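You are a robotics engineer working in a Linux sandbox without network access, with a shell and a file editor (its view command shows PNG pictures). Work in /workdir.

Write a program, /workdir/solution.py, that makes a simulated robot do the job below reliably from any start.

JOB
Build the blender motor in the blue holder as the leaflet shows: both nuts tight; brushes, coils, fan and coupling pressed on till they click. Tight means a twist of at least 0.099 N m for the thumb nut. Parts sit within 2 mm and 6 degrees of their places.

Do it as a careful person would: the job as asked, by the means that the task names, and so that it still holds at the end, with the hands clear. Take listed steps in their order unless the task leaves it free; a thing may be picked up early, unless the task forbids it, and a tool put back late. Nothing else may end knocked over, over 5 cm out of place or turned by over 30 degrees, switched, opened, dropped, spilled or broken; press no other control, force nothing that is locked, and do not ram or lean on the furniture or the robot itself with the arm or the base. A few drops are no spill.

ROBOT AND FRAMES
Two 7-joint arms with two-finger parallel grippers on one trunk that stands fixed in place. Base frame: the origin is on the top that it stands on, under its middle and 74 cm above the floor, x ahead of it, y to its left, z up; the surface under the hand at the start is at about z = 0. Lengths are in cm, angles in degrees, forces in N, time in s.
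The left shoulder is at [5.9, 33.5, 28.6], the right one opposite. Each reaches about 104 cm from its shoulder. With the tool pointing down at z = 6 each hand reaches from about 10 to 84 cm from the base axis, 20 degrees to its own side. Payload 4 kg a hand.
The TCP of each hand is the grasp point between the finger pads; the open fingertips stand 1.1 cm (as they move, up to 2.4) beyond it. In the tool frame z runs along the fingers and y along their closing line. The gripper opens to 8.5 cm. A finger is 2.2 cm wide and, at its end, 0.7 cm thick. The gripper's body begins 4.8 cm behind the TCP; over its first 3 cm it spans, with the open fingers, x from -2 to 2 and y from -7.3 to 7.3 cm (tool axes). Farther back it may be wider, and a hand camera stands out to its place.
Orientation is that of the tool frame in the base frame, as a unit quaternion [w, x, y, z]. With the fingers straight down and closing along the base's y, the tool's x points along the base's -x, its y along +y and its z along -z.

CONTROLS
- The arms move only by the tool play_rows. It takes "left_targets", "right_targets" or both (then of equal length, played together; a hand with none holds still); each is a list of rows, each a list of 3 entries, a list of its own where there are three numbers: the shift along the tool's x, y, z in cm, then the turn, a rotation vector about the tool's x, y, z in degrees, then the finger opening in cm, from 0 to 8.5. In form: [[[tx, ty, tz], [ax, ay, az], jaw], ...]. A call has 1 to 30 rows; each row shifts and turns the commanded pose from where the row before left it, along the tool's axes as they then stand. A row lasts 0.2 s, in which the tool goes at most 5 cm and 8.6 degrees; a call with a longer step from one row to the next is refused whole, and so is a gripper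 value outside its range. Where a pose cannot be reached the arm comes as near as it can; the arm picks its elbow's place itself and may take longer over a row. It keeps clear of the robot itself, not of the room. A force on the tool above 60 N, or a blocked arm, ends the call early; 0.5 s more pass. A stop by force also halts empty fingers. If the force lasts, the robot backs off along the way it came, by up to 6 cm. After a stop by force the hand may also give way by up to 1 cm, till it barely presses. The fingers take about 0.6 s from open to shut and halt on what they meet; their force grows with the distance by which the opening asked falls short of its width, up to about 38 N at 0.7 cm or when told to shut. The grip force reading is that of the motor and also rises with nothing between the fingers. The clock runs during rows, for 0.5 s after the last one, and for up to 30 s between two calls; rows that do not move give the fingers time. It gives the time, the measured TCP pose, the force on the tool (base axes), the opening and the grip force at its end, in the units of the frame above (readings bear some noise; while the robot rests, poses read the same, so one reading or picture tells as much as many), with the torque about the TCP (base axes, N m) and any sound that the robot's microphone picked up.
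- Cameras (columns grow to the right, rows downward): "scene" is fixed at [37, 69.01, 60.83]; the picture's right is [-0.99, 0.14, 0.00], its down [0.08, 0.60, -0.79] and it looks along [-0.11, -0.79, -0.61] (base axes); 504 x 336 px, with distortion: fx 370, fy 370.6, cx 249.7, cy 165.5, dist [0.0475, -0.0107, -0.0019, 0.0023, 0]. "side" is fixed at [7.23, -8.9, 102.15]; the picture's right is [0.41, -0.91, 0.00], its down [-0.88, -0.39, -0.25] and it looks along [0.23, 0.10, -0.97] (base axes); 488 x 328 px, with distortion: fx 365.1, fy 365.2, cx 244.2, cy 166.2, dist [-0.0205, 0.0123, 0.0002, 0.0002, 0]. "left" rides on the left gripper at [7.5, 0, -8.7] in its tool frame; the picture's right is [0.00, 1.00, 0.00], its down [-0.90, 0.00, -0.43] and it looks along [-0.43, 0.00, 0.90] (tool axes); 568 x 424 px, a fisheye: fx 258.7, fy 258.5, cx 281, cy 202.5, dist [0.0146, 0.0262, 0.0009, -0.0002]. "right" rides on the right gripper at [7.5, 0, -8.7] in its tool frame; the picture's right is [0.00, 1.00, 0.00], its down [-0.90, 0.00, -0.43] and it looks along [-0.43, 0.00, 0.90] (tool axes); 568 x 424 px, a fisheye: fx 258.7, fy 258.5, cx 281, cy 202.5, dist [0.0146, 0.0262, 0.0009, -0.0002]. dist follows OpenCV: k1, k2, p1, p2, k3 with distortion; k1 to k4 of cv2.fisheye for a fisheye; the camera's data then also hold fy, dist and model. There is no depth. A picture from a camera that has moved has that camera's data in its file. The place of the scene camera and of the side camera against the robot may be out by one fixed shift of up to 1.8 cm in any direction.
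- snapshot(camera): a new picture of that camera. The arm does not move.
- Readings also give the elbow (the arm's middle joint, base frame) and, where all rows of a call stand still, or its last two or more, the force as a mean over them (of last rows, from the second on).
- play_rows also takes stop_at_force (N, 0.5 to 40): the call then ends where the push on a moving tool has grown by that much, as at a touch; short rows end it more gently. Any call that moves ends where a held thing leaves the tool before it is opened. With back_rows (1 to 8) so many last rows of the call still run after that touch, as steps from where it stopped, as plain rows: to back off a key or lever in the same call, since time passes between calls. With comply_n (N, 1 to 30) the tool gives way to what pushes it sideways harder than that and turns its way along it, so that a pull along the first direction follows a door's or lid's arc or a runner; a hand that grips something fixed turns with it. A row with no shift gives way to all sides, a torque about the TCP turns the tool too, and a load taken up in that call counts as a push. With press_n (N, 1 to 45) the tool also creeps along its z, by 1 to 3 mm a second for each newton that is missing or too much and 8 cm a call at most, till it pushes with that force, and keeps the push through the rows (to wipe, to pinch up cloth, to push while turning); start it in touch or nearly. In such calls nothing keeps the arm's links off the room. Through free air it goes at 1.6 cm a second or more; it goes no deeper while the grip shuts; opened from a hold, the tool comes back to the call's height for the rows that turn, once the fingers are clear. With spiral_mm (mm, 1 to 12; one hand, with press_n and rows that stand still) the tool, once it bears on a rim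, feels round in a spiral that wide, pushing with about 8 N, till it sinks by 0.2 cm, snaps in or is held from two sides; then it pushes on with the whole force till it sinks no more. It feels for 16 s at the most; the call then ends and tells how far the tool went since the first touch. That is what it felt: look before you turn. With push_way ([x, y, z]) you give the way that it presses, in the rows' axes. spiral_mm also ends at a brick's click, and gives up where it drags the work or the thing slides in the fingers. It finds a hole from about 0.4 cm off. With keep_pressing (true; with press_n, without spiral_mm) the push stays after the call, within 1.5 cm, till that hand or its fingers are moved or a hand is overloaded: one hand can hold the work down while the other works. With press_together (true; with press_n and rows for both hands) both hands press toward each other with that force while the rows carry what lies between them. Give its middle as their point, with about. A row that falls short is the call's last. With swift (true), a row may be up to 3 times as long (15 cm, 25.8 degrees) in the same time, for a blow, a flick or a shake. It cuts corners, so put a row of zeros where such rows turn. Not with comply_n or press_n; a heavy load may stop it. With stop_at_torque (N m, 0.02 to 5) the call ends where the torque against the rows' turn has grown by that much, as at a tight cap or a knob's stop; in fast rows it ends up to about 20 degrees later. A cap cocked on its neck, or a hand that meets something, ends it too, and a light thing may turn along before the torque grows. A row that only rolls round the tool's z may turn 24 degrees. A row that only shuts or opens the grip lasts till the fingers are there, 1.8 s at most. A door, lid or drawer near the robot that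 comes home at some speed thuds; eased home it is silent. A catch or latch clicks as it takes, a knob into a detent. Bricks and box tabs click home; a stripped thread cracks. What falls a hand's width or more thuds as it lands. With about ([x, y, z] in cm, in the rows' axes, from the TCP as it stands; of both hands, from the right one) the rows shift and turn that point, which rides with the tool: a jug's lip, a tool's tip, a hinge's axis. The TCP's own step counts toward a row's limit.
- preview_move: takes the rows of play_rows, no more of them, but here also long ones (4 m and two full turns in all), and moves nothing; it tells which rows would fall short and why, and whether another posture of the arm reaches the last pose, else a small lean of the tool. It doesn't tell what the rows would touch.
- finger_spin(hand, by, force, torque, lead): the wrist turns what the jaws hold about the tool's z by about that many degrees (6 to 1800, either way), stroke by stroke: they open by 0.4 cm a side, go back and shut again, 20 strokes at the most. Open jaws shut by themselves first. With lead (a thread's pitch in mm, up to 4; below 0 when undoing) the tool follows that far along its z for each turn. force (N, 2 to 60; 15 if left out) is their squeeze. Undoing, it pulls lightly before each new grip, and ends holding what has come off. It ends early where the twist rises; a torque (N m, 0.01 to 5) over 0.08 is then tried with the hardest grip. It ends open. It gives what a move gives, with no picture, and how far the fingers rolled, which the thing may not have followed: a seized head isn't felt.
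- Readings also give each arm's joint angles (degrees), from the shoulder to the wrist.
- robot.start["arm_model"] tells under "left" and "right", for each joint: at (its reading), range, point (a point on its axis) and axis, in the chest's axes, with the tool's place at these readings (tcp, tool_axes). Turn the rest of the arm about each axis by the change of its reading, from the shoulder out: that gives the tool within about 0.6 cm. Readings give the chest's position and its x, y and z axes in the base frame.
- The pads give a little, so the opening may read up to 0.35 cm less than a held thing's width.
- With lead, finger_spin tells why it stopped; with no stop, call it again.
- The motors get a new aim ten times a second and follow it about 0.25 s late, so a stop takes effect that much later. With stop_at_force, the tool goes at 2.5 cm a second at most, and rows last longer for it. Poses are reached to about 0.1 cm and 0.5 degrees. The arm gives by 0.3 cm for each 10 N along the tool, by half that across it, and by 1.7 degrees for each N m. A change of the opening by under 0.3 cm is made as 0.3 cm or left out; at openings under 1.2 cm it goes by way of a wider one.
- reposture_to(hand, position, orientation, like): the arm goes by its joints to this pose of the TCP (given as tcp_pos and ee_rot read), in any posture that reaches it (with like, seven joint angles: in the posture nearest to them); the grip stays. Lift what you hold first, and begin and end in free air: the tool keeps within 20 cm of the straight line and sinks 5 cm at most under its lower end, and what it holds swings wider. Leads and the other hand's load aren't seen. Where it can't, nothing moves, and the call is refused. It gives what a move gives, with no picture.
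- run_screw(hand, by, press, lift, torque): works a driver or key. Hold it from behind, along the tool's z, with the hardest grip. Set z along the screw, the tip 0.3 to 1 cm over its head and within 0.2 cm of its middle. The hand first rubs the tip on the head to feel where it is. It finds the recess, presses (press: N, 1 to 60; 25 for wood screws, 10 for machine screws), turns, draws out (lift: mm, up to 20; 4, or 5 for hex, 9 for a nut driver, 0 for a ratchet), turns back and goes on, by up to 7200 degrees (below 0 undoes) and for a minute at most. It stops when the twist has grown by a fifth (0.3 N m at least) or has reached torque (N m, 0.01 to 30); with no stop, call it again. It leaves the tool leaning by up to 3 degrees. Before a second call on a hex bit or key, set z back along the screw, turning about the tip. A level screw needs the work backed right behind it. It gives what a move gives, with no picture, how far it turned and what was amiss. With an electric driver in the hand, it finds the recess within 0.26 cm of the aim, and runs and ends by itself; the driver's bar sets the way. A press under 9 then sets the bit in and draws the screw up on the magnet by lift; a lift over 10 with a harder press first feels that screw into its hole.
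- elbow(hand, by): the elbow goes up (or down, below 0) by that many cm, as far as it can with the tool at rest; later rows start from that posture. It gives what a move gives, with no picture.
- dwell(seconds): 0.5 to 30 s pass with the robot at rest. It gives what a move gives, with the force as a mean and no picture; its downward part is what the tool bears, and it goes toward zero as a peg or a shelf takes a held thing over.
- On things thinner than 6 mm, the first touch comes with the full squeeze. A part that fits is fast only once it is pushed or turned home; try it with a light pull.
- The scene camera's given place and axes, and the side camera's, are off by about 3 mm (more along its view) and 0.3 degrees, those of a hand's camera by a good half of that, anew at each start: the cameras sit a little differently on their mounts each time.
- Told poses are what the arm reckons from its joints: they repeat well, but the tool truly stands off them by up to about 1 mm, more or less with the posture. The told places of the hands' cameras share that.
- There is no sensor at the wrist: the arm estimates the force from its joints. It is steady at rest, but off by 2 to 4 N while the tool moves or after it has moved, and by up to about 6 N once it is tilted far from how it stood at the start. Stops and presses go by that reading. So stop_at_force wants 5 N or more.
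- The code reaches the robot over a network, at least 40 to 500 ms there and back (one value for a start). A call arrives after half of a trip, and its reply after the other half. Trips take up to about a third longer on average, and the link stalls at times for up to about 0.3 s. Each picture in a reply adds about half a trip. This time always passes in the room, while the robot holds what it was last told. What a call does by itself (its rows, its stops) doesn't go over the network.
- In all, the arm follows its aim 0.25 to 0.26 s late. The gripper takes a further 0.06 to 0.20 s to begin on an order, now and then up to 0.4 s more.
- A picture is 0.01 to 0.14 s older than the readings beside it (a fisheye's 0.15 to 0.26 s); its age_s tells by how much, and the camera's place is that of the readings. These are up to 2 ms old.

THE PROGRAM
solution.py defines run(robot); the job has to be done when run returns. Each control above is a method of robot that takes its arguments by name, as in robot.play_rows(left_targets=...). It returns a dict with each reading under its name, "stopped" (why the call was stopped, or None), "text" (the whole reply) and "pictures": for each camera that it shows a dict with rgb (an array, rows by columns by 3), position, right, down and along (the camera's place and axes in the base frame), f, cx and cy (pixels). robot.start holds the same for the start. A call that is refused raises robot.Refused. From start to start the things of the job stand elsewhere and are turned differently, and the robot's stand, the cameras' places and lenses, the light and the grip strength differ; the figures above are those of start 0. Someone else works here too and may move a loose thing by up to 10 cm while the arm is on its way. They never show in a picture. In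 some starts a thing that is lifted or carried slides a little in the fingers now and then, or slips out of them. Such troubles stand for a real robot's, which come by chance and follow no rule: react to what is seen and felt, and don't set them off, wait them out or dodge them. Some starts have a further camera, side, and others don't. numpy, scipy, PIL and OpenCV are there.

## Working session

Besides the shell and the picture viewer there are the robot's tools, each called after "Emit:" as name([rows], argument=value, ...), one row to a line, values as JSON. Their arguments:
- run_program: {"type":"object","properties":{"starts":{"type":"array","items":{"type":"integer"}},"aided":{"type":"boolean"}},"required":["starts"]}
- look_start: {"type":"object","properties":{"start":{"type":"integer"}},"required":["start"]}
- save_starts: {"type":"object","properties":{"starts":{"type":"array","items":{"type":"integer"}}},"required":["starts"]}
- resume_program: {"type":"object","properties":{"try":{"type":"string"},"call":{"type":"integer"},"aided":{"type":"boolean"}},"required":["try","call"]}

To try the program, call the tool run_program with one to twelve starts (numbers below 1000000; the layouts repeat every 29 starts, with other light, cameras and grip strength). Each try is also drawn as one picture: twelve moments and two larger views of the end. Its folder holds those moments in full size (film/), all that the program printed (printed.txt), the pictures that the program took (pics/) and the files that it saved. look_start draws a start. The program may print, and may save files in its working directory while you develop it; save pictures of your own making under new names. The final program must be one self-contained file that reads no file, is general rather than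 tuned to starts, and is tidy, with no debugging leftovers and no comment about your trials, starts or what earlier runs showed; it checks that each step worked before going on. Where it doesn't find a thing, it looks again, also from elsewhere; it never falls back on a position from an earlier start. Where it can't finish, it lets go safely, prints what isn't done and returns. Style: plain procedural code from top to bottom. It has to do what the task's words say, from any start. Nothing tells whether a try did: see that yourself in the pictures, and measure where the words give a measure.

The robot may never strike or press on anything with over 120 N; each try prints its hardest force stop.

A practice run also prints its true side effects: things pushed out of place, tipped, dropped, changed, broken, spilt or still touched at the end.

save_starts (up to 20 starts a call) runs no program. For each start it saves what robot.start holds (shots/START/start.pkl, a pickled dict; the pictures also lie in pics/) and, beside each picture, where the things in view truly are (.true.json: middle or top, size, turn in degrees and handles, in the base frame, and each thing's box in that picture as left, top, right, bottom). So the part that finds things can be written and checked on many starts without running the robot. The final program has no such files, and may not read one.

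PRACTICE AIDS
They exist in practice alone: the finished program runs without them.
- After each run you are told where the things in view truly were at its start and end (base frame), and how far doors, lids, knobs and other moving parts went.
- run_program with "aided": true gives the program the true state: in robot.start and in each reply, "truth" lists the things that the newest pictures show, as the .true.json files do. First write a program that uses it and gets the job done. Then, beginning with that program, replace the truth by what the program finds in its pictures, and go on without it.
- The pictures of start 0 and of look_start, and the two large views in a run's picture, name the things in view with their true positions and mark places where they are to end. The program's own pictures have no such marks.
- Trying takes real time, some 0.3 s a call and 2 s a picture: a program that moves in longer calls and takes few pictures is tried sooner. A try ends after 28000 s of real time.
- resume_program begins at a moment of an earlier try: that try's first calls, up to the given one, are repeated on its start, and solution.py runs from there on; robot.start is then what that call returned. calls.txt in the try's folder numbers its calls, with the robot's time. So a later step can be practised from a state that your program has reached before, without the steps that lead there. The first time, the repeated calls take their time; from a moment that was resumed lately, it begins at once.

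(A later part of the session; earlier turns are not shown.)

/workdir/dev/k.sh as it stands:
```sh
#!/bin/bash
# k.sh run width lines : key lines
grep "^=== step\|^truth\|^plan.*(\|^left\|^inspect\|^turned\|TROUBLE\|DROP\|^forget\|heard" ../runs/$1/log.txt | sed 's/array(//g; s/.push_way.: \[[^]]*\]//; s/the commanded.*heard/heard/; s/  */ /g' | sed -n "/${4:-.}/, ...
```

```bash
cd /workdir/dev && cat x_drop.py; cat m7_grasp.py
```

```text
# ---- recovery test: lets go of parts in the air on purpose
_take, _act, _build_step = take, act, build_step
DROP = {'left': None, 'armed': True, 'rng': None}
ODDS = {'long spacer': 0.25, 'short spacer': 0.25, 'nut': 0.3, 'brush': 0.15, 'coil': 0.15, 'bearing': 0.3}
def build_step(*a):
    if DROP['rng'] is None: DROP['rng'] = np.random.default_rng(int(world['robot'].start['pictures']['left']['rgb'].astype(np.int64).sum()))
    DROP['armed'] = True
    return _build_step(*a)
def take(part, plan):
    DROP['left'] = None
    _take(part, plan)
    if DROP['armed'] and DROP['rng'].random() < ODDS.get(part['kind'], 0.5):
        DROP['left'] = int(DROP['rng'].choice([1, 2, 2, 3, 3, 4, 5, 6]))
def act(control, **arguments):
    reply = _act(control, **arguments)
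    held = [h for h in HANDS if world['held'][h] is not None]
    if held and DROP['left'] is not None:
        DROP['left'] -= 1
        if DROP['left'] == 0:
            DROP['left'], DROP['armed'], hand = None, False, held[0]
            part = world['held'][hand]
            log('DROP', part['kind'], middle(part))
            row = lambda w: [[0, 0, 0], [0, 0, 0], float(w)]
            return _act('play_rows', **{hand + '_targets': [row(part['width'] + 0.8)] * 4 + [row(0)] * 5}) and _act('play_rows', **{hand + '_targets': [row(0)] * 5})
    return reply
# ---------------------------------------------------------------- choosing a grip
# A grip is the frame between two faces of a part, with y along the closing line; the width there; and half the faces' size.

def across(width, breadth, bottom, top, yaw=0):
    return turn(Z, yaw) @ shift(z=(bottom + top) / 2), width, breadth, (top - bottom) / 2


def end_to_end(length, radius, x=0.0):
    return shift(x, 0, length / 2) @ turn(X, 90), length, radius, radius


# A part's first grip is the one to fit it with.
GRIPS = {
    'bearing': [across(2.1, 0, 0, 0.75), end_to_end(0.75, 0.7)],
    'long spacer': [across(1.14, 0, 0, 2.0), end_to_end(2.0, 0.4)],
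    'short spacer': [across(1.12, 0, 0, 1.0), end_to_end(1.0, 0.4)],
    'stator': [across(4.7, 1.0, 1.4, 3.4), across(5.6, 0, 1.4, 3.4, 90)],
    'rotor': [across(0.8, 0, 7.9, 9.85), across(2.86, 0, 2.4, 5.1)],
    'plate': [across(5.63, 0, 0, 0.4, 9), across(5.63, 0, 0, 0.4, 99)],      # on two of its rim's facets
    'brush': [across(1.2, 0.7, 0.5, 1.58, 90), across(1.68, 0.4, 0.7, 1.5), end_to_end(1.58, 0.25)],
    'bridge': [across(5.6, 0.7, 1.4, 1.9), across(5.76, 0, 0.4, 1.9, 90), end_to_end(1.9, 0.5, STUD)],
    'nut': [across(1.32, 0, 0.3, 1.4), end_to_end(1.4, 0.3)],
    'coil': [across(1.2, 0, 0.5, 2.08), end_to_end(2.08, 0.18)],
    'fan': [across(4.4, 0, 0, 1.0)],
    'coupling': [across(2.0, 0, 0, 1.05), end_to_end(1.83, 0.6)],
}
# The sides from which the fingers may come, as turns round the closing line.
TILTS = sorted({wrap(90 * quarter + sign * tilt) for quarter, sign, tilt in product(range(4), (1, -1), (0, 12, 22, 30, 38, 45))})
OFFSETS = (0, -0.2, 0.2, -0.45, 0.45, -0.75, 0.75)      # of the fingers from the middle of the faces
PLAY = 0.9          # by how much the fingers stand wider than a part that they go round
DROPS = (0, 0.35, 0.7)      # how high over the mat a part is let go where the fingertips would touch first
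BACK_OFF = 6.0      # how far from a part the hand begins its approach


def twins(kind):
    """The turns that leave a part looking the same."""
    return np.array([turn(Z, yaw) for yaw in range(0, 360, 180 if kind in TWO_FOLD else 30 if kind == 'fan' else 15)])


@lru_cache(None)
def holds(kind, number, tilt, offset):
    """The tool's poses in the part's frame, from a deep bite to a shallow one, each with the share of the faces it covers."""
    centre, width, breadth, height = GRIPS[kind][number]
    sideways, up = np.meshgrid(np.linspace(-breadth, breadth, 5), np.linspace(-height, height, 15))
    points = apply(inverse(turn(Y, tilt) @ DOWN), np.column_stack([sideways.ravel(), 0 * up.ravel(), up.ravel()]))[:, [0, 2, 1]]
    options = []
    for bite in np.arange(min(points[:, 1].max(), 1.2) + 0.36, -0.8, -0.12):
        pad = np.array(box(1.1, 1.75, -1, 1, DARK, offset, bite - 1.75, radius=0.5))
        covered = np.clip(-prism_depths(pad, points) / 0.25, 0, 1).mean()
        hold = centre @ turn(Y, tilt) @ DOWN @ shift(offset, 0, bite - fingertips(width))
        if covered > 0.25 and gap_to(hand_at(hold, width + 0.3), SHAPES[kind]['skin']).min() > 0:
            options.append((hold, covered))
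    return options


def approach(pose):
    return [pose @ shift(z=-BACK_OFF), pose]


def hand_fits(pose, widths, things):
    """Whether the fingers can get to this pose at the wider opening, and close there to the narrower one."""
    checks = ((0, widths[0]), (0, widths[1] + 0.2), (1, widths[1] + 0.2), (2.5, widths[1]), (BACK_OFF, widths[1]))
    return all(clearance(hand_at(pose @ shift(z=-back), width), things, 0.11) > 0.1 for back, width in checks)


def reachable(places, hold, most_lean):
    """Of a part's places, those where the tool, at this hold, points down and closes most nearly level; and how far it leans."""
    slopes = (places @ hold)[:, 2, :3]
    leans = np.degrees(np.arccos(np.clip(-slopes[:, 2], -1, 1)))
    usable = (leans < most_lean) & (np.abs(slopes[:, 1]) < 0.6)
    usable &= np.abs(slopes[:, 1]) < np.abs(slopes[usable, 1]).min(initial=1) + 0.1
    return places[usable], leans[usable].min(initial=np.inf)


def failures(hand, pose):
    """How often something has gone wrong when the hand made for about this pose."""
    return sum(hand == who and distance(pose, where) < 3 and np.linalg.norm(rotation_between(pose, where)) < 20
               for who, where in world['failed'])


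def best_stance(hand, places, options, widths, things, bound):
    """Of the places of a part, the cheapest for the hand to hold it at: its cost, the place and the deepest hold that fits."""
    stances = [best_posture(hand, approach(place @ options[0][0])) for place in places]
    best = bound, None, None
    for index in np.argsort([strain for strain, _ in stances]):
        (strain, joints), place = stances[index], places[index]
        strain += 4 * failures(hand, place @ options[0][0])
        if (strain + 4 * (1 - options[0][1]) < best[0] and min(arm_clearance(hand, angles) for angles in joints) > 1
                and hand_fits(place @ options[-1][0], widths, things)):
            depth = next(depth for depth, (hold, _) in enumerate(options) if hand_fits(place @ hold, widths, things))
            best = min(best, (strain + 4 * (1 - options[depth][1]), place, depth), key=lambda stance: stance[0])
    return best


def plan_move(part, goals, numbers, most_lean=61, spare=PLAY, skews=(0,)):
    """The best way to take the part from where it lies to one of the goals with one of the grips, or None.

    A skew is a turn that the closing fingers give to the part.
    """
    kind, things, centre, ways = part['kind'], standing(part), frame(middle(part)), []
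    poses = np.concatenate([centre @ turn(Z, skew) @ inverse(centre) @ part['pose'] @ twins(kind) for skew in skews])
    if kind in EITHER_WAY_UP and part['pose'][2, 2] < 0.5:
        poses = np.concatenate([poses, poses @ frame(part['shape']['middle']) @ turn(X, 180) @ frame(-part['shape']['middle'])])
    for number, tilt in product(numbers, TILTS) if len(goals) else ():
        direction, width = GRIPS[kind][number][0] @ turn(Y, tilt) @ DOWN, GRIPS[kind][number][1]
        starts, first_lean = reachable(poses, direction, 61)
        ends, last_lean = reachable(np.array(goals), direction, most_lean)
        for offset in OFFSETS if len(starts) and len(ends) else ():
            options = [(hold, covered) for hold, covered in holds(kind, number, tilt, offset)
                       if min(lowest(hand_at(places[0] @ hold, width)) for places in (starts, ends)) > 0.1]
            if options:
                ways.append((number + (first_lean + last_lean) / 12 + abs(offset), starts, ends, options, (width, width + spare)))
    best, plan = 30.0, None
    for (cost, starts, ends, options, widths), hand in product(sorted(ways, key=lambda way: way[0]), HANDS):
        least = 4 * (1 - options[0][1])
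        if cost + 2 * least < best:
            first, start, depth = best_stance(hand, starts, options, widths, things, best - cost - least)
            if start is not None:
                second, goal, shallower = best_stance(hand, ends, options[depth:], widths, things, best - cost - first)
                if goal is not None:
                    best = cost + first + second
                    plan = {'cost': best, 'hand': hand, 'twin': inverse(part['pose']) @ start, 'goal': goal,
                            'hold': options[depth + shallower][0], 'widths': widths}
                    plan['dbg'] = (best, widths[0], options[depth + shallower][1], spare)  #dbg
    log('plan', kind, plan and (plan['hand'], np.array(plan['dbg']), 'to', plan['goal'][:3, 3].round(0), plan['goal'][2, :3].round(1)))  #dbg
    return plan


def easy_to_turn(part, place, things):
    """Whether a part that lies at this place can be reached with the tool leaning halfway toward its top."""
    toward_top = heading(place[:3, 2] if abs(place[2, 2]) < 0.5 else place[:3, 0])
    pose = frame(apply(place, part['shape']['middle'])) @ turn(Z, toward_top) @ turn(Y, 52) @ DOWN @ shift(z=-3.8)
    stances = [(hand, *best_posture(hand, approach(pose))) for hand in HANDS]
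    return (any(strain < 2 and arm_clearance(hand, joints[0]) > 3 for hand, strain, joints in stances)
            and all(clearance(hand_at(there, 3), things) > 0.4 for there in approach(pose)))


def room_round(spots, things):
    """How far spots are from the things; the bulky ones want a wider berth."""
    return np.min([gap_to(thing, spots) - 4 * (thing['kind'] in BULKY) for thing in things], 0)


def free_places(part, attitude):
    """Poses in an attitude on the bare mat, with much room round them and near both the part and the holder."""
    spots, things = bench_grid(3, 1).reshape(-1, 3), standing(part)
    spots = spots[(np.abs(spots[:, :2] - [45, 0]) < [27, 40]).all(1)]
    room = room_round(spots, things)
    detour = sum(np.linalg.norm(spots - middle(thing), axis=1) for thing in (part, world['holder']))
    costs, places = np.where(room > part['shape']['reach'] + 2, 0.15 * detour - np.minimum(room, 8), np.inf), []
    resting = laid_down(part['kind'], attitude)
    while len(places) < 36 and costs.min() < np.inf:
        spot = spots[costs.argmin()]
        turned = [shift(*spot[:2]) @ turn(Z, yaw) @ resting for yaw in range(0, 360, 30)]
        places += [place for place in turned if attitude[2, 2] > 0.2 or easy_to_turn(part, place, things)]
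        costs[np.linalg.norm(spots - spot, axis=1) < 10] = np.inf
    return places


def upright_places(part):
    """Where a part can be stood upright: the rotor in its stand, the others on the mat."""
    if part['kind'] == 'rotor':
        return list(world['stand']['pose'] @ shift(*CONTENTS['stand'][0][1:]) @ twins('rotor'))
    return free_places(part, np.eye(4))


def plan_regrip(part):
    """A move after which the part is easier to fit: stood upright, else turned toward that, else taken to where there is room."""
    kind, up = part['kind'], part['pose'][2, :3]

    def best_plan(places, drops=DROPS, **options):
        plans = [(plan_move(part, [shift(z=drop) @ place for place in places], range(len(GRIPS[kind])), **options), drop)
                 for drop in drops]
        return min([(plan['cost'] + 5 * drop, drop, plan) for plan, drop in plans if plan], default=[None])[-1]

    plan = best_plan(upright_places(part), DROPS[:1] if kind in ('brush', 'coil', 'rotor', 'nut', 'long spacer') else DROPS)
    # The bridge and the fan cannot be laid on their sides: they are leant far enough to tip over the right way.
    for lean in (55, 65, 75) if kind in ('bridge', 'fan') else (90,):
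        if plan is None and angle(up, Z) > lean + 15:
            axis = X if kind == 'bridge' else Y
            plan = best_plan(free_places(part, turn(axis, lean)) + free_places(part, turn(axis, -lean)))
    if plan is None:
        attitudes = [attitude @ turn(Z, yaw) for attitude in ATTITUDES[kind] for yaw in (0, 180)]
        places = free_places(part, max(attitudes, key=lambda attitude: attitude[2, :3] @ up))
        plan = best_plan(places) or best_plan(places, DROPS[1:2], spare=0.4, skews=(0, 8, -8, 16, -16))
    return plan


def ways_out(part):
    """The free, level ways along which a part can be dragged, first those that lead to most room and toward the holder."""
    things, ways = standing(part), []
    for yaw in range(0, 360, 30):
        steps = np.arange(0.5, 2.5 * part['shape']['reach'], 0.5)[:, None] * turn(Z, yaw)[:3, 0]
        room = [clearance({**part, 'pose': frame(step + 0.25 * Z) @ part['pose']}, things, 0.1) for step in [0 * Z, *steps]]
        ways += [step for index, step in enumerate(steps) if index > 1 and min(room[:index + 2]) > room[0] - 0.1]
    radii = part['shape']['reach'] + np.arange(0, 2.1, 0.5)
    round_it = np.array([radius * turn(Z, yaw)[:3, 0] for radius, yaw in product(radii, range(0, 360, 15))])
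    centre = np.append(middle(part)[:2], lowest(part) + 0.7)
    return sorted(ways, key=lambda way: 50 * np.mean(room_round(centre + way + round_it, things) < 0.3)
                  + 0.3 * np.linalg.norm(centre + way - middle(world['holder'])))


def plan_drag(part, ways):
    """A hand, its pose with the closed fingertips just over a part, and the first of the ways that it can go; or None."""
    skin, things = apply(part['pose'], part['shape']['skin']), standing(part)
    top = np.append(middle(part)[:2], skin[np.linalg.norm((skin - middle(part))[:, :2], axis=1) < 1.4, 2].max())
    poses = [frame(top + 0.3 * Z) @ turn(Z, yaw) @ turn(Y, lean) @ DOWN @ shift(z=-fingertips(0) - lean / 100)
             for yaw, lean in product(range(0, 360, 30), (0, 20, -20, 40, -40))]
    for way in ways[:8]:
        options = [(hand, pose, *best_posture(hand, approach(pose) + [frame(way) @ pose]))
                   for hand, pose in product(HANDS, poses)]
        options.sort(key=lambda option: option[2] + 0.1 * angle(option[1][:3, 2], -Z) + 4 * failures(*option[:2]))
        for hand, pose, strain, joints in options:
            if (strain < np.inf and min(arm_clearance(hand, angles) for angles in joints) > 1
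                    and all(hand_fits(frame(share * way - 0.3 * Z) @ pose, (0, 0), things) for share in (0, 0.5, 1))):
                log('plan drag', part['kind'], hand, way, pose[:3, 2], pose[:3, 0])  #dbg
                return hand, pose, way
    return None
```

```bash
cd /workdir/dev && ./k.sh 048_start403 150 200 | sed -n '1,16p;46,100p'; ls ../runs/048_start403 | head -20; cat ../runs/048_start403/printed.txt | cut -c1-200
```

```text
inspect [ 30.34 -31.88 1.4 ] ('long spacer', [ 30.13, -31.86, 1.4 ]), [-0., -0., 1.]), [9. , 0.55, 0.77]))
inspect [ 24. -32. 1.9] ('coil', [ 24.01, -32.02, 1.42]), [-0., -0., 1.]), [0.13, 0.46, 0.54]))
inspect [ 33.9 -31.7 0.6] ('coil', [ 34.05, -31.8 , 1.01]), [1., 0., 0.]), [0.39, 0.56, 0.78]))
inspect [ 30. -31.7 1.9] None
inspect [ 23.7 -25.4 1.2] None
inspect [ 30. -25.4 1.2] None
inspect [ 35.7 -37.7 0.6] None
inspect [ 24. -38.3 0.6] None
inspect [ 36. -25.1 1.9] None
inspect [ 36.3 -31.7 1.9] None
inspect [ 24.19 -32.08 1.4 ] ('long spacer', [ 24. , -32.06, 1.4 ]), [-0., -0., 1.]), [9. , 0.62, 0.84]))
inspect [5.4 7.6 1.2] ('brush', [4.91, 7.99, 0.6 ]), [-1., -0., 0.]), [0.63, 0.58, 0.9 ]))
inspect [24.6 19. 2.7] ('brush', [24.89, 19.27, 2.1 ]), [-1., -0., 0.]), [0.4 , 0.59, 0.81]))
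=== step bearing 0 call 242
plan bearing ('left', [4.25, 2.1 , 0.36, 0.9 ]), 'to', [20., -5., 2.]), [0., 0., 1.]))
truth shaft bearing off [0.05 0.11 0.01] tilt 0 yaw -90.0 z [1.5, 2.3]
forget long spacer [ 24. -32.06 1.4 ]
TROUBLE there is no way to take the long spacer
=== step long spacer 2 call 390
inspect [ 24. -32.06 1.4 ] ('long spacer', [ 24.01, -32.06, 1.4 ]), [-0., -0., 1.]), [9. , 0.5 , 0.72]))
forget long spacer [ 24.01 -32.06 1.4 ]
TROUBLE there is no way to take the long spacer
=== step long spacer 3 call 401
inspect [ 24.01 -32.06 1.4 ] ('long spacer', [ 24. , -32.05, 1.4 ]), [-0., -0., 1.]), [9. , 0.62, 0.84]))
forget long spacer [ 24. -32.05 1.4 ]
TROUBLE there is no way to take the long spacer
=== step long spacer 4 call 410
inspect [ 24. -32.05 1.4 ] ('long spacer', [ 23.95, -32.1 , 1.4 ]), [-0., -0., 1.]), [9. , 0.56, 0.78]))
forget long spacer [ 23.95 -32.1 1.4 ]
TROUBLE there is no way to take the long spacer
=== step long spacer 5 call 419
inspect [ 23.95 -32.1 1.4 ] ('long spacer', [ 23.98, -32.12, 1.4 ]), [-0., -0., 1.]), [9. , 0.52, 0.74]))
forget long spacer [ 23.98 -32.12 1.4 ]
TROUBLE there is no way to take the long spacer
=== step long spacer 6 call 428
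inspect [ 23.98 -32.12 1.4 ] ('long spacer', [ 23.97, -32.08, 1.4 ]), [-0., -0., 1.]), [9. , 0.54, 0.76]))
forget long spacer [ 23.97 -32.08 1.4 ]
TROUBLE there is no way to take the long spacer
calls.txt
film
film.png
inspect.pkl
log.txt
pics
printed.txt
solution.py
views.pkl
world242.pkl
world280.pkl
world301.pkl
world320.pkl
world358.pkl
world390.pkl
world401.pkl
world410.pkl
world419.pkl
world428.pkl
Trying again, because the long spacer slipped out.
Trying again, because there is no way to take the long spacer.
Trying again, because there is no way to take the long spacer.
Trying again, because there is no way to take the long spacer.
Trying again, because there is no way to take the long spacer.
Trying again, because there is no way to take the long spacer.
Not done: there is no way to take the long spacer; the long spacer is not fitted; the stator is not fitted; the short spacer is not fitted; the short spacer is not fitted; the rotor is not fitted; the
```

```bash
cd /workdir/dev && grep -v "^ \. \|^   ?" ../runs/048_start403/log.txt | sed 's/array(//g; s/  */ /g' | cut -c1-170 | head -70
```

```text
 . 1 t1 play l 3 [53.79 7.66 41.96] F [-1. 0. 2.] w 8.5 0.2 
 . 2 t2 play r 4 [ 45.14 -30.21 42.04] F [-1. -0. 1.] w 8.5 0.1 
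 . 3 t4 play l 2 [53.81 7.66 41.93] F [-0. 0. 3.] w 8.5 0.1 
 . 4 t7 repo r 0 [ 48.37 -29.74 39.54] F [-1. 0. 2.] w 8.5 0.1 [-25 28 -55 65 22 103 97] 
 . 5 t10 repo r 0 [ 50.39 -30.77 42.41] F [-1. -2. 0.] w 8.5 0.2 [ -9 21 -22 60 9 102 50] 
 . 6 t13 repo r 0 [ 51.8 -33.03 49.49] F [-1. 1. 1.] w 8.5 0.0 [ 6 15 10 55 -3 100 2] 
 . 7 t16 repo r 0 [ 42.22 -60.87 49.45] F [ 1. 1. -0.] w 8.5 0.1 [-34 15 6 55 -2 100 2] 
 . 8 t18 repo r 0 [ 17.77 -77.22 49.44] F [1. 0. 2.] w 8.5 0.0 [-74 15 3 55 -1 100 1] 
 . 9 t21 repo l 0 [49.78 10.93 39.62] F [ 1. -2. 2.] w 8.5 0.0 [ 2 36 -45 50 13 105 104] 
 . 10 t24 repo l 0 [43.07 13.37 40.33] F [ 1. -0. 2.] w 8.5 0.0 [-18 34 -70 65 15 102 60] 
 . 11 t27 repo l 0 [35.09 15.74 41.19] F [ 0. -2. 2.] w 8.5 0.0 [-36 31 -92 80 14 98 19] 
 . 12 t30 repo l 0 [26.82 18.48 40.03] F [-0. 0. 1.] w 8.5 0.1 [ -57 28 -117 95 14 94 -24] 
 . 13 t33 repo l 0 [20. 22.01 36. ] F [ 1. -0. 3.] w 8.5 0.1 [ -77 26 -142 111 16 91 -67] 
 . view 0 left
 . 15 t35 repo l 0 [29.08 17.85 36.23] F [-1. -0. 0.] w 8.5 0.0 [ -51 23 -109 99 19 89 -59] 
 . 16 t37 repo l 0 [35.99 14.01 36.02] F [ 0. -1. 2.] w 8.5 0.1 [-26 23 -83 89 22 88 -57] 
 . view 1 left
 . 18 t40 repo l 0 [45.85 16.71 34.18] F [-1. -1. 1.] w 8.5 0.1 [ -7 25 -43 75 12 89 -35] 
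 . 19 t42 repo l 0 [53.98 21.94 35.98] F [-0. -1. 0.] w 8.5 0.0 [ 8 26 -9 64 4 91 -16] 
 . view 2 left
 . 21 t44 repo l 0 [70.01 14. 36.06] F [-0. -2. 2.] w 8.5 0.0 [ 24 33 8 57 4 67 -19] 
 . view 3 left
 . 23 t45 play r 2 [ 17.84 -77.22 49.43] F [1. 0. 2.] w 8.5 0.1 
 . 24 t48 repo l 0 [51.76 33.01 49.54] F [ 0. -2. 0.] w 8.5 0.2 [ -6 15 -10 55 3 100 -2] 
 . 25 t50 repo l 0 [42.39 61.01 49.43] F [ 0. -2. 1.] w 8.5 0.1 [-39 15 -2 55 1 100 0] 
 . 26 t52 repo l 0 [17.83 77.28 49.46] F [1. 0. 2.] w 8.5 0.1 [-74 15 2 55 -1 100 0] 
 . 27 t55 repo r 0 [ 42.33 -60.83 49.45] F [-2. -1. 2.] w 8.5 0.1 [-36 15 2 55 0 100 1] 
 . 28 t57 repo r 0 [ 51.76 -32.97 49.48] F [-0. -0. -1.] w 8.5 0.0 [ -1 15 -2 55 1 100 0] 
 . 29 t60 repo r 0 [ 44.03 -24.25 39.91] F [ 1. -1. 2.] w 8.5 0.1 [-25 20 -48 73 5 97 -23] 
 . 30 t63 repo r 0 [ 31.43 -20.08 37.82] F [ 0. -1. 1.] w 8.5 0.0 [-50 22 -92 91 9 94 -44] 
 . 31 t66 repo r 0 [ 20.01 -22.04 36.02] F [-0. -0. 2.] w 8.5 0.2 [ -79 26 -142 111 16 90 -66] 
 . view 4 right
 . 33 t68 repo r 0 [ 29.2 -18.05 36.26] F [-1. -1. 0.] w 8.5 0.2 [ -52 23 -109 99 19 88 -59] 
 . 34 t70 repo r 0 [ 35.98 -13.97 35.97] F [-1. -1. 1.] w 8.5 0.1 [-26 22 -83 89 22 88 -57] 
 . view 5 right
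 . 36 t73 repo r 0 [ 45.84 -16.73 34.2 ] F [-0. -0. 1.] w 8.5 0.1 [ -7 25 -43 76 13 89 -36] 
 . 37 t75 repo r 0 [ 53.97 -21.96 36. ] F [ 0. -0. -0.] w 8.5 0.0 [ 8 26 -8 64 3 91 -15] 
 . view 6 right
 . 39 t77 repo r 0 [ 70. -13.96 35.98] F [-0. -0. 0.] w 8.5 0.0 [ 24 33 8 57 4 67 -19] 
 . view 7 right
calibrate left [-0.08 0.02 0.06] 0.716
calibrate left [-0.08 0.03 0.06] 0.752
calibrate left [-0.07 0.03 0.06] 0.743
calibrate left [-0.08 0.02 0.07] 0.79
calibrate right [-0.27 -0.13 0.11] 0.828
calibrate right [-0.27 -0.13 0.12] 0.83
calibrate right [-0.28 -0.13 0.12] 0.847
calibrate right [-0.28 -0.13 0.12] 0.877
fixture leaflet 1.443 272 -> [45.75 -9.77 0. ] -88.015 q 0.641 [0.22 0.21 0.24 0.27 0.3 0.53 0.64 0.33 0.27 0.24 0.23 0.26 0.23]
fixture blue tray 2.07 272 -> [ 30.34 -31.88 -0. ] -88.196 q 0.554 [0.24 0.24 0.28 0.29 0.55 0.55 0.55 0.55 0.55 0.29 0.25 0.26 0.24]
fixture white tray 1.983 264 -> [29.92 21.94 -0. ] -93.439 q 0.672 [0.28 0.28 0.27 0.33 0.42 0.67 0.67 0.67 0.67 0.67 0.33 0.28 0.28]
fixture stand 1.824 268 -> [36.7 -4.74 0. ] -91.76 q 0.554 [0.23 0.24 0.27 0.34 0.55 0.55 0.55 0.55 0.55 0.28 0.26 0.25 0.24]
fixture holder 1.664 272 -> [20.07 -5.15 0. ] -90.884 q 0.582 [0.33 0.43 0.45 0.58 0.58 0.58 0.58 0.58 0.58 0.42 0.37 0.38 0.36]
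fit bearing [0, 1, 2, 3, 4, 5, 6, 7] [ 24.01 -25.56 0.4 ] moved [0.02 0.07 0. ] [-0. 0. 0.] q 0.586
 wider long spacer 0.51 0.51 [ 0. -0. 0.]
fit long spacer [0, 1, 2, 3, 4, 5, 6, 7] [ 24.18 -32.03 0.4 ] moved [-0.01 0.05 0. ] [-0. 0. 0.] q 0.51
 colours long spacer 0.51 -0.522
fit short spacer [0, 1, 2, 3, 4, 5, 6, 7] [ 24.24 -38.62 0.4 ] moved [-0.15 -0.1 -0. ] [-0. -0. 0.] q 0.615
fit bearing [0, 1, 2, 3, 4, 5, 6, 7] [ 30.16 -25.36 0.4 ] moved [0.03 0.07 0. ] [ 0. 0. -0.] q 0.582
 wider long spacer 0.494 0.494 [ 0. 0. -0.]
fit long spacer [0, 1, 2, 3, 4, 5, 6, 7] [ 30.3 -31.86 0.4 ] moved [-0.04 0.02 0. ] [-0. -0. 0.] q 0.494
 colours long spacer 0.494 -0.456
fit short spacer [0, 1, 2, 3, 4, 5, 6, 7] [ 30.46 -38.42 0.4 ] moved [-0.08 -0.09 -0. ] [-0. -0. 0.] q 0.631
fit nut [0, 1, 2, 3, 4, 5, 6, 7] [ 36.39 -25.26 0.4 ] moved [ 0.11 -0.02 0. ] [0. 0. 0.] q 0.581
fit nut [0, 1, 2, 3, 4, 5, 6, 7] [ 36.5 -31.68 0.4 ] moved [ 0.02 0.01 -0. ] [0. 0. 0.] q 0.651
fit coupling [0, 1, 2, 3, 4, 5, 6, 7] [ 36.63 -38.2 0.4 ] moved [-0.06 -0.07 -0. ] [-0. -0. 0.] q 0.619
fit stator [0, 1, 2, 3, 4, 5, 6, 7] [25.67 27.16 0.4 ] moved [ 0.19 -0.06 -0. ] [-0. 0. -0.82] q 0.674
fit plate [0, 1, 2, 3, 4, 5, 6, 7] [25.09 17.2 1.1 ] moved [ 0.21 -0.04 -0. ] [-0. -0. 0.6] q 0.617
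 wider bridge 0.514 0.514 [ 0. -0. 0.]
fit bridge [0, 1, 2, 3, 4, 5, 6, 7] [35.15 26.62 0.4 ] moved [ 0.19 -0.03 -0. ] [-0. 0. -0.25] q 0.514
```

View /workdir/runs/048_start403/film.png

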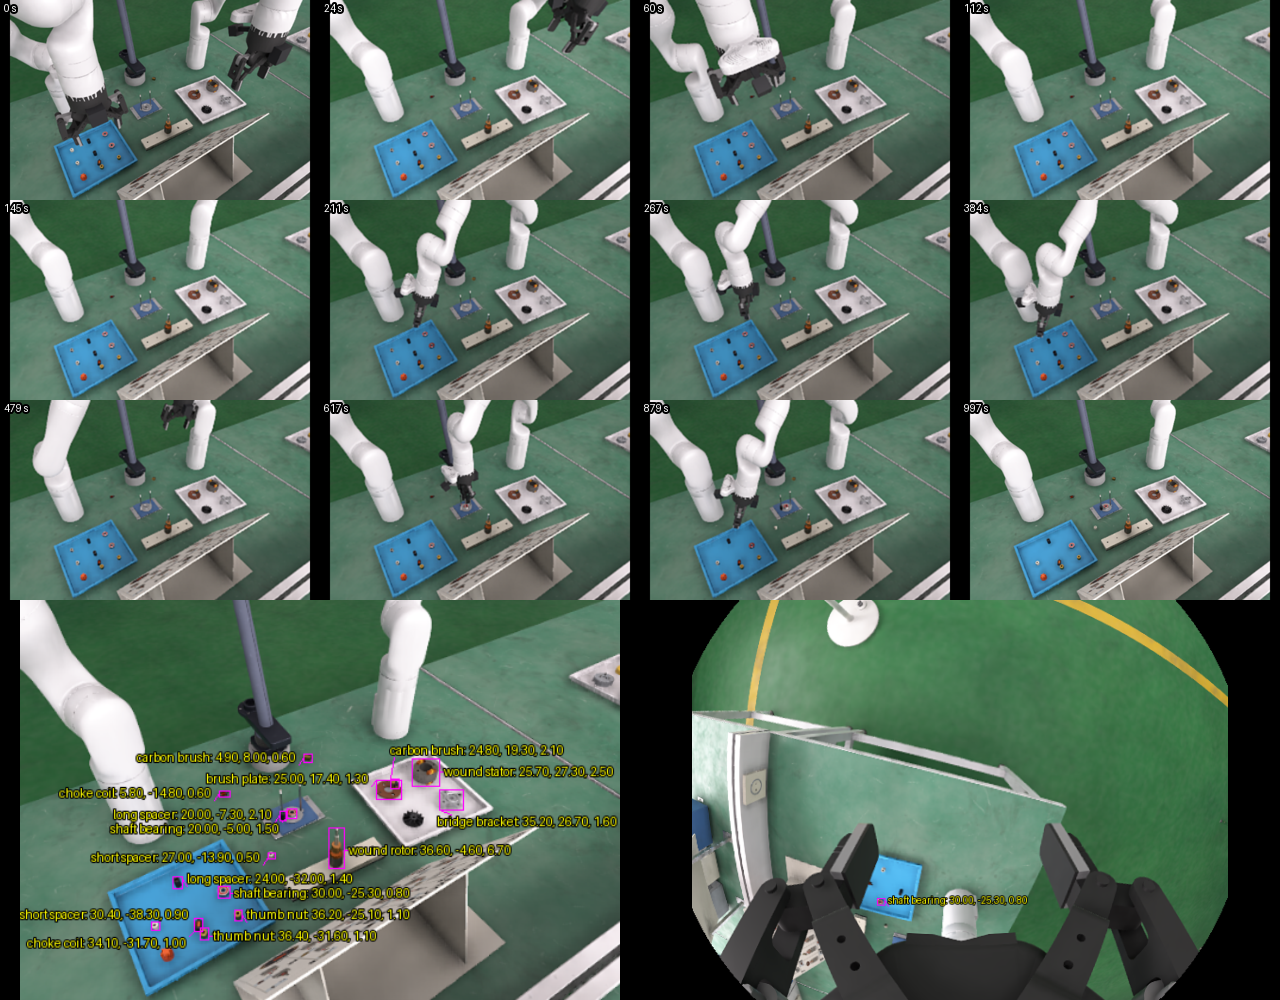

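```bash
cd /workdir/dev && sed -n 1,150p m6_find.py; grep -n "CONTENTS" -A12 m3_parts.py | head -40
```

```text
# ---------------------------------------------------------------- finding things by their colours

# For each material the mean and the spread of: log brightness, red over green, blue over green.
COLOURS = np.float32([
    [0, 0, 0, 9, 9, 9],                         # HOLE
    [-1.6, 0, 0.03, 0.42, 0.1, 0.08],           # DARK
    [-0.8, 0.18, -0.38, 0.45, 0.17, 0.13],      # BRASS
    [-0.95, 0.5, -0.3, 0.4, 0.2, 0.13],         # COPPER
    [-0.65, 0.5, 0.02, 0.4, 0.25, 0.05],        # RED
    [-0.8, 0.62, -0.18, 0.33, 0.22, 0.12],      # ORANGE
    [-0.95, 0.38, -0.13, 0.25, 0.12, 0.05],     # BROWN
    [-1.0, 0.02, -0.04, 0.35, 0.08, 0.07],      # IRON
    [-0.45, -0.01, 0.01, 0.35, 0.06, 0.04],     # STEEL
    [-0.15, 0, 0, 0.24, 0.035, 0.035],          # WHITE
    [-0.2, 0.02, -0.06, 0.27, 0.035, 0.035],    # CREAM
    [-0.65, -0.19, 0.25, 0.2, 0.05, 0.06],      # BLUE
    [-0.5, -0.47, 0.25, 0.24, 0.08, 0.06],      # SKY
    [-0.72, -0.28, -0.17, 0.27, 0.07, 0.05],    # MAT
])
MAT_COLOUR = np.float32([0.39, 0.55, 0.455])
BENCH = np.array([[-6, -62], [106, 62]])      # the part of the bench that is searched


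def mat_colour(view):
    """The colour of the green mat in a view, which tells its exposure and its colour cast."""
    pixels = np.stack(np.meshgrid(np.arange(20, 548, 6), np.arange(4, 270, 6)), -1).reshape(-1, 2)
    eye, ways, colours = view['pose'][:3, 3], rays(view, pixels), sample(view['image'], pixels)
    spots = eye + ways * eye[2] / np.maximum(-ways[:, 2:], 1e-3)
    green = (colours[:, 1] > 1.15 * colours[:, 0]) & (colours[:, 1] > 1.03 * colours[:, 2]) & (colours[:, 1] > 0.15)
    middle_of_bench = (np.abs(spots[:, :2] - [50, 0]) < [50, 30]).all(1)
    usable = green & middle_of_bench if (green & middle_of_bench).sum() > 40 else green
    return np.median(colours[usable], 0) if usable.any() else MAT_COLOUR


def suitability(view):
    """How well each pixel suits each material, from 0 to 1 for the likeliest."""
    if 'suitability' not in view:
        red, green, blue = np.moveaxis(view['image'] * (MAT_COLOUR / mat_colour(view)), 2, 0)
        grey = (red + green + blue) / 3
        traits = np.stack([np.log(grey + 0.03), (red - green) / (grey + 0.1), (blue - green) / (grey + 0.1)], -1)
        odds = np.stack([(1 + (((traits - row[:3]) / row[3:]) ** 2).sum(-1) / 6) ** -2.25 / row[3:].prod() ** 0.5
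                         for row in COLOURS])
        view['suitability'] = np.rint(255 * odds / odds.max(0)).astype(np.uint8)
    return view['suitability'] / np.float32(255)


def cover(view, things, materials=range(14)):
    """The pixels that the things' prisms of these materials cover, with a small margin."""
    mask = np.zeros(view['image'].shape[:2], np.uint8)
    for thing in things:
        for prism, rim in zip(thing['shape']['solids'], thing['shape']['rims']):
            pixels = project(view, apply(thing['pose'], rim))
            pixels = pixels[np.linalg.norm(pixels - view['centre'], axis=1) < 1.35 * view['focal'][0]]
            if prism[8] in materials and len(pixels):
                cv2.fillConvexPoly(mask, cv2.convexHull(np.rint(pixels).astype(np.int32)), 1)
    return cv2.dilate(mask, np.ones((3, 3), np.uint8)) > 0


def unblocked(view, things=()):
    """1 for the pixels that show neither the hand, nor these things, nor the picture's dark corners."""
    rows, columns = np.indices(view['image'].shape[:2])
    mask = np.hypot(columns - view['centre'][0], rows - view['centre'][1]) < 1.05 * view['focal'][0]
    mask &= ~cover(view, view['hand'] + list(things))
    mask[[0, 1, -2, -1]] = False
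    return mask.astype(np.float32)


def bench_grid(cell, height):
    xs, ys = (np.arange(low, high, cell, dtype=np.float32) for low, high in BENCH.T)
    return np.stack(np.meshgrid(xs, ys, [height], indexing='ij'), -1)[:, :, 0]


def mean_over_views(views, maps, points):
    """The mean of the maps' values at points. A map holds a weight in its last channel; nearer views count more."""
    total = 0
    for view, values in zip(views, maps):
        seen = sample(values, project(view, points))
        nearness = np.minimum(45 ** 2 / ((points - view['pose'][:3, 3]) ** 2).sum(-1, keepdims=True), 1.5)
        weight = np.maximum(seen[..., -1:], 0) * nearness
        total = total + np.concatenate([seen[..., :-1] * weight, weight], -1)
    return total[..., :-1] / (total[..., -1:] + 0.3)


def pattern(kind, lean):
    """What a fixture with its contents shows from above: groups of points, each with a height, a material and a weight."""
    random, groups = np.random.default_rng(0), []
    pieces = [(kind, lean, 1.0)] + [(name, shift(*place), 0.4 / len(CONTENTS[kind]) ** 0.5) for name, *place in CONTENTS[kind]]
    for name, pose, weight in pieces:
        tops = SHAPES[name]['faces'][SHAPES[name]['faces'][:, 5] > 0.5]
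        tops = tops[random.permutation(len(tops))[:int(120 * weight)]]
        groups += [(apply(pose, top[:3]), int(top[6]), weight / len(tops)) for top in tops]
    half = SHAPES[kind]['half'] + 1.0
    border = apply(lean, outline(box(half[0], half[1], 0, 0, MAT)[0], half[0] / 8)[0])
    return groups + [(point, MAT, 1 / len(border)) for point in border]


def find_fixture(kind, views):
    """The place on the bench where a fixture matches the views best, and how well its edges fit there."""
    cell, margin, lean = 0.6, 50, LEANING if kind == 'leaflet' else np.eye(4)
    points, layers = pattern(kind, lean), {}
    keys = [(round(point[2]) if point[2] < 3 else 3 * round(point[2] / 3), material) for point, material, _ in points]
    for material in {material for _, material in keys}:
        maps = [np.dstack([suitability(view)[material], view['unblocked']]) for view in views]
        for key in {key for key in keys if key[1] == material}:
            layers[key] = np.pad(mean_over_views(views, maps, bench_grid(cell, key[0]))[..., 0].astype(np.float32), margin)
    grid, options = bench_grid(cell, 0), []
    for yaw in range(0, 360, 4):
        score, steps = 0, np.rint(apply(turn(Z, yaw), [point for point, _, _ in points]) / cell).astype(int) + margin
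        for (i, j, _), key, (_, _, weight) in zip(steps, keys, points):
            score += weight * layers[key][i:i + grid.shape[0], j:j + grid.shape[1]]
        options.append((score.max(), yaw, frame(grid.reshape(-1, 3)[score.argmax()]) @ turn(Z, yaw) @ lean))
    # The colours tell about where it stands and which way round; the edges decide between the turns near that.
    likeliest = max(options)[1]
    fits = [fit(SHAPES[kind], pose, views, [0.4, 0.4, 0, 0, 0, 2], world['things'])
            for _, yaw, pose in options if abs(wrap(yaw - likeliest)) < 25]
    pose, quality = max(fits, key=lambda option: option[1])  #dbg
    log('fixture', kind, max(options)[0], likeliest, '->', (pose @ inverse(lean))[:3, 3], heading(pose[:3, 0]), 'q', quality, np.array([q for _, q in fits]))  #dbg
    return max(fits, key=lambda option: option[1])


def evidence(view, things):
    """For each material, by how much it explains each pixel better than the mat and the things do: from -1 to 1."""
    covers = np.array([cover(view, things, [material]) for material in range(len(COLOURS))])
    covers[MAT] = ~minimum_filter(covers.any(0), 9)
    values = suitability(view)
    values -= (values * covers).max(0)
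    values[WHITE, covers[STEEL]] = np.minimum(values[WHITE, covers[STEEL]], 0)      # steel may glare white
    # On the white tray a pale part has no colour of its own, and shows only by its edges.
    bare = cover(view, [new_thing('tray floor', world['white tray']['pose'])]) & ~maximum_filter(covers[DARK:WHITE].any(0), 3)
    grey = cv2.GaussianBlur(view['image'].mean(2), (0, 0), 0.8)
    detail = (maximum_filter(grey, 5) - minimum_filter(grey, 5)) / (maximum_filter(grey, 5) + 0.05)
    values[STEEL, bare] = values[WHITE, bare] = np.clip(8 * detail[bare] - 0.5, -0.5, 1)
    return values * view['unblocked']


def likely_spots(kind, views):
    """The spots where the views show something of this kind's colours that no known thing explains, the clearest first."""
    cell, things = 0.3, standing()
    materials = np.unique(SHAPES[kind]['solids'][:, 8]).astype(int)
    maps = [np.dstack([evidence(view, things)[materials].max(0), view['unblocked']]) for view in views]
    grids = np.array([bench_grid(cell, height) for height in (0.6, 1.2, 1.9)])
    relief = np.zeros(grids.shape[1:3], np.float32)
    for part in [thing for thing in things if thing['kind'] in BROAD]:
        points = apply(part['pose'], part['shape']['faces'][:, :3])
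        cells = np.clip((points[:, :2] - BENCH[0]) / cell + 0.5, 0, np.array(relief.shape) - 1).astype(int)
        np.maximum.at(relief, tuple(cells.T), points[:, 2])
    grids[..., 2] += relief
    size = max(0.3, 0.3 * SHAPES[kind]['reach']) / cell
    layers = [mean_over_views(views, maps, grid)[..., 0] for grid in grids]
    scores = np.array([cv2.GaussianBlur(layer, (0, 0), size) - cv2.GaussianBlur(layer, (0, 0), 4 * size) for layer in layers])
59:CONTENTS = {
60-    'leaflet': [],
61-    'blue tray': [(kind, x, y, 0.4) for y, kinds in BLUE_ROWS.items() for x, kind in zip((-6.45, 0, 6.45), kinds)],
62-    'white tray': [('stator', -5, -4.75, 0.4), ('plate', 5, -4.75, 1.1), ('bridge', -5, 4.75, 0.4), ('fan', 5, 4.75, 0.4)],
63-    'stand': [('rotor', 0, 0, 0.7)],
64-    'holder': [],
65-}
66-# The leaflet's steps: each part, its place in the holder's frame, and how far above that it is let go or begins to bind.
67-STEPS = [
68-    ('bearing', (0, 0, 1.1), 0.4),
69-    ('long spacer', (STUD, 0, 1.1), 0.6), ('long spacer', (-STUD, 0, 1.1), 0.6),
70-    ('stator', (0, 0, 2.3), 0),
71-    ('short spacer', (STUD, 0, 5.7), 0), ('short spacer', (-STUD, 0, 5.7), 0),
```

```bash
cd /workdir/dev && grep -v "^ \. " ../runs/048_start403/log.txt | sed 's/array(//g; s/  */ /g' | cut -c1-170 | sed -n '/^inspect \[ 30.34/,/^inspect \[ 33.9/p' | head -60; cat t13.py; PYTHONPATH=.:$PYTHONPATH python3 t13.py 048_start403 1 60 2>&1 | tail -3
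```

```text
inspect [ 30.34 -31.88 1.4 ] ('long spacer', [ 30.13, -31.86, 1.4 ]), [-0., -0., 1.]), [9. , 0.55, 0.77]))
vantage [ 30.34 -31.88 1.4 ] (np.float64(14.211190536215485), 'right')
 . 57 t138 play r 2 [ 17.86 -77.29 49.47] F [ 1. -0. 1.] w 8.5 0.0 
 . 58 t140 repo l 0 [55.15 -4.44 31.87] F [-1. -2. 1.] w 8.5 0.1 [34 42 -6 44 3 90 -9] 
 . 59 t143 repo l 0 [51.74 33.04 49.52] F [ 1. -2. 1.] w 8.5 0.1 [ -6 15 -10 55 3 100 -2] 
 . 60 t145 repo l 0 [42.29 61.02 49.41] F [ 2. -2. 1.] w 8.5 0.0 [-40 15 -3 55 1 100 0] 
 . 61 t148 repo l 0 [17.83 77.25 49.51] F [ 2. -1. 0.] w 8.5 0.0 [-74 15 2 55 -1 100 1] 
 . 62 t150 repo r 0 [ 42.37 -60.91 49.54] F [-1. -0. -0.] w 8.5 0.1 [-38 15 -2 55 1 100 0] 
 . 63 t152 repo r 0 [ 51.81 -32.99 49.49] F [-1. -1. 0.] w 8.5 0.1 [ -1 15 -1 55 0 100 0] 
 . 64 t155 repo r 0 [ 48.17 -39.37 35.82] F [-0. 1. 2.] w 8.5 0.0 [-26 22 -27 73 10 93 39] 
 . 65 t158 repo r 0 [ 40.61 -43.03 27.01] F [-0. -1. 1.] w 8.5 0.0 [-51 28 -54 90 20 86 78] 
 . 66 t161 repo r 0 [ 32.86 -44.66 22.62] F [0. 0. 1.] w 8.5 0.0 [-76 35 -81 109 30 79 116] 
 . 67 t163 repo r 0 [ 26.35 -45.75 20.65] F [-0. 0. 2.] w 8.5 0.0 [-100 42 -108 127 42 73 153] 
 . view 11 right
 . 69 t164 play r 2 [ 26.37 -45.76 20.66] F [-0. 0. 2.] w 8.5 0.0 
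 . 70 t168 repo r 0 [ 41.79 -31.73 23.46] F [-1. -0. 1.] w 8.5 0.1 [-50 30 -76 106 32 70 144] 
 . view 12 right
 . 72 t169 play r 2 [ 41.79 -31.73 23.46] F [-1. -0. 1.] w 8.5 0.1 
 . 73 t171 repo r 0 [ 26.43 -17.72 20.75] F [ 1. -0. 1.] w 8.5 0.0 [-36 27 -96 125 31 62 104] 
 . view 13 right
fit blue tray [11, 12, 13] [ 30.17 -31.77 -0. ] moved [-0.05 0.03 -0. ] [-0. 0. -0.07] q 0.733
fit long spacer [11, 12, 13] [ 30.14 -31.77 0.4 ] moved [ 0.01 0.1 -0. ] [ 0. 0. -0.01] q 0.689
vantage [ 24. -32. 1.9] (np.float64(7.222290484708095), 'left')
 . 75 t173 play l 2 [17.83 77.24 49.5 ] F [ 2. -1. 0.] w 8.5 0.0 
 . 76 t176 repo r 0 [ 38.69 -20.39 24.53] F [ 0. 1. -0.] w 8.5 0.1 [-20 25 -58 100 20 74 70] 
 . 77 t178 repo r 0 [ 48.1 -26.28 34.17] F [-1. 1. -0.] w 8.5 0.0 [ -7 20 -24 78 8 87 36] 
 . 78 t181 repo r 0 [ 51.78 -32.94 49.47] F [-0. 0. -0.] w 8.5 0.0 [ 6 15 10 56 -3 100 2] 
 . 79 t183 repo r 0 [ 42.16 -60.92 49.46] F [1. 0. 0.] w 8.5 0.1 [-34 15 6 55 -2 100 2] 
 . 80 t186 repo r 0 [ 17.86 -77.17 49.51] F [ 1. -0. 0.] w 8.5 0.1 [-74 15 2 55 -1 100 1] 
 . 81 t188 repo l 0 [42.28 60.89 49.45] F [-0. -2. 1.] w 8.5 0.1 [-37 15 2 55 -1 100 1] 
 . 82 t191 repo l 0 [51.81 32.94 49.45] F [-2. -0. 0.] w 8.5 0.0 [ 0 15 0 55 0 100 0] 
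 . 83 t193 repo l 0 [56.17 -2.14 33.45] F [-1. -1. 1.] w 8.5 0.0 [29 36 -4 53 -6 81 32] 
 . 84 t196 repo l 0 [ 32.2 -32.83 13.99] F [-0. -0. 1.] w 8.5 0.0 [ 58 56 -6 51 -13 63 63] 
 . 85 t197 play l 3 [ 32.22 -32.73 7.39] F [-1. 1. 1.] w 8.5 0.0 
 . view 14 left
 . 87 t198 play l 2 [ 32.21 -32.75 7.44] F [-1. 1. 1.] w 8.5 0.1 
 . 88 t200 repo l 0 [ 29.84 -21.87 6.03] F [-0. -1. 1.] w 8.5 0.2 [ 53 48 -7 85 -20 39 78] 
 . view 15 left
 . 90 t201 play l 2 [ 29.84 -21.9 5.99] F [-0. -2. 1.] w 8.5 0.1 
 . 91 t203 repo l 0 [ 19.23 -25.34 7.5 ] F [ 0. -2. 2.] w 8.5 0.1 [ 66 45 -6 89 -20 35 66] 
 . view 16 left
fit blue tray [14, 15, 16] [ 30.06 -31.85 -0. ] moved [-0.12 -0.08 -0. ] [0. 0. 0.02] q 0.547
 ? long spacer 0 [ 0. -0. 1.] [ 24. -32.05 1.4 ] match 0.047 q 0.476 0.516
 ? long spacer -0.05 [-0. 0. 1.] [ 24. -32.05 1.4 ] match 0.087 q 0.473 0.484
 ? long spacer 0 [ 1. -0. 0.] [ 23.94 -31.99 0.97] match -0.228 q 0.343 0.247
 ? long spacer -0.05 [0.95 0. 0.31] [ 23.72 -31.87 1.83] match -0.134 q 0.314 -0.078
 ? long spacer 0 [ 1. -0. 0.] [ 23.94 -32. 0.97] match -0.229 q 0.344 0.246
 ? long spacer -0.05 [0.9 0. 0.43] [ 23.78 -32.1 1.55] match -0.156 q 0.329 0.114
 ? long spacer 0 [ 0. -0. 1.] [ 23.99 -32.05 1.4 ] match 0.017 q 0.474 0.5
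 ? long spacer -0.05 [ 0. -0. 1.] [ 23.99 -32.05 1.4 ] match 0.019 q 0.471 0.448
 ? brush 0 [ 0. -0. 1.] [ 24.04 -31.91 1.19] match -0.489 q 0.364 0.137
 ? brush -0.05 [-0.12 -0.83 0.54] [ 23.84 -32.34 1.9 ] match -0.26 q 0.271 -0.196
 ? brush 0 [-1. -0. 0.] [ 23.73 -32.09 1. ] match -0.584 q 0.328 0.054
 ? brush -0.05 [-0.41 -0.87 0.28] [ 24.04 -32.42 1.43] match -0.278 q 0.345 0.157
 ? brush 0 [0. 1. 0.] [ 23.68 -32. 1.24] match -0.2 q 0.38 0.298
 ? brush -0.05 [-0. 1. -0.] [ 24.3 -32.18 1.48] match -0.302 q 0.341 0.041
 ? brush 0 [ 0. -0. -1.] [ 23.93 -32.01 1.19] match -0.195 q 0.338 0.258
 ? brush -0.05 [-0. 0. -1.] [ 23.79 -32.15 1.64] match -0.176 q 0.324 -0.019
 ? coil 0 [-0. -0. 1.] [ 24.01 -32.02 1.42] match 0.129 q 0.462 0.544
 ? coil -0.05 [-0. 0. 1.] [ 23.94 -32.15 1.42] match -0.038 q 0.422 0.371
exec(open('p2.py').read().split("if __name__")[0])
run,n=sys.argv[1],int(sys.argv[2])
kinds,spot,vs,T=inspections(run)[n]
if len(sys.argv)>4: spot=np.array(eval(sys.argv[4]),float)
sheet([overlay(v,[],P=spot,size=float(sys.argv[3]),n=420) for v in vs],3)
```

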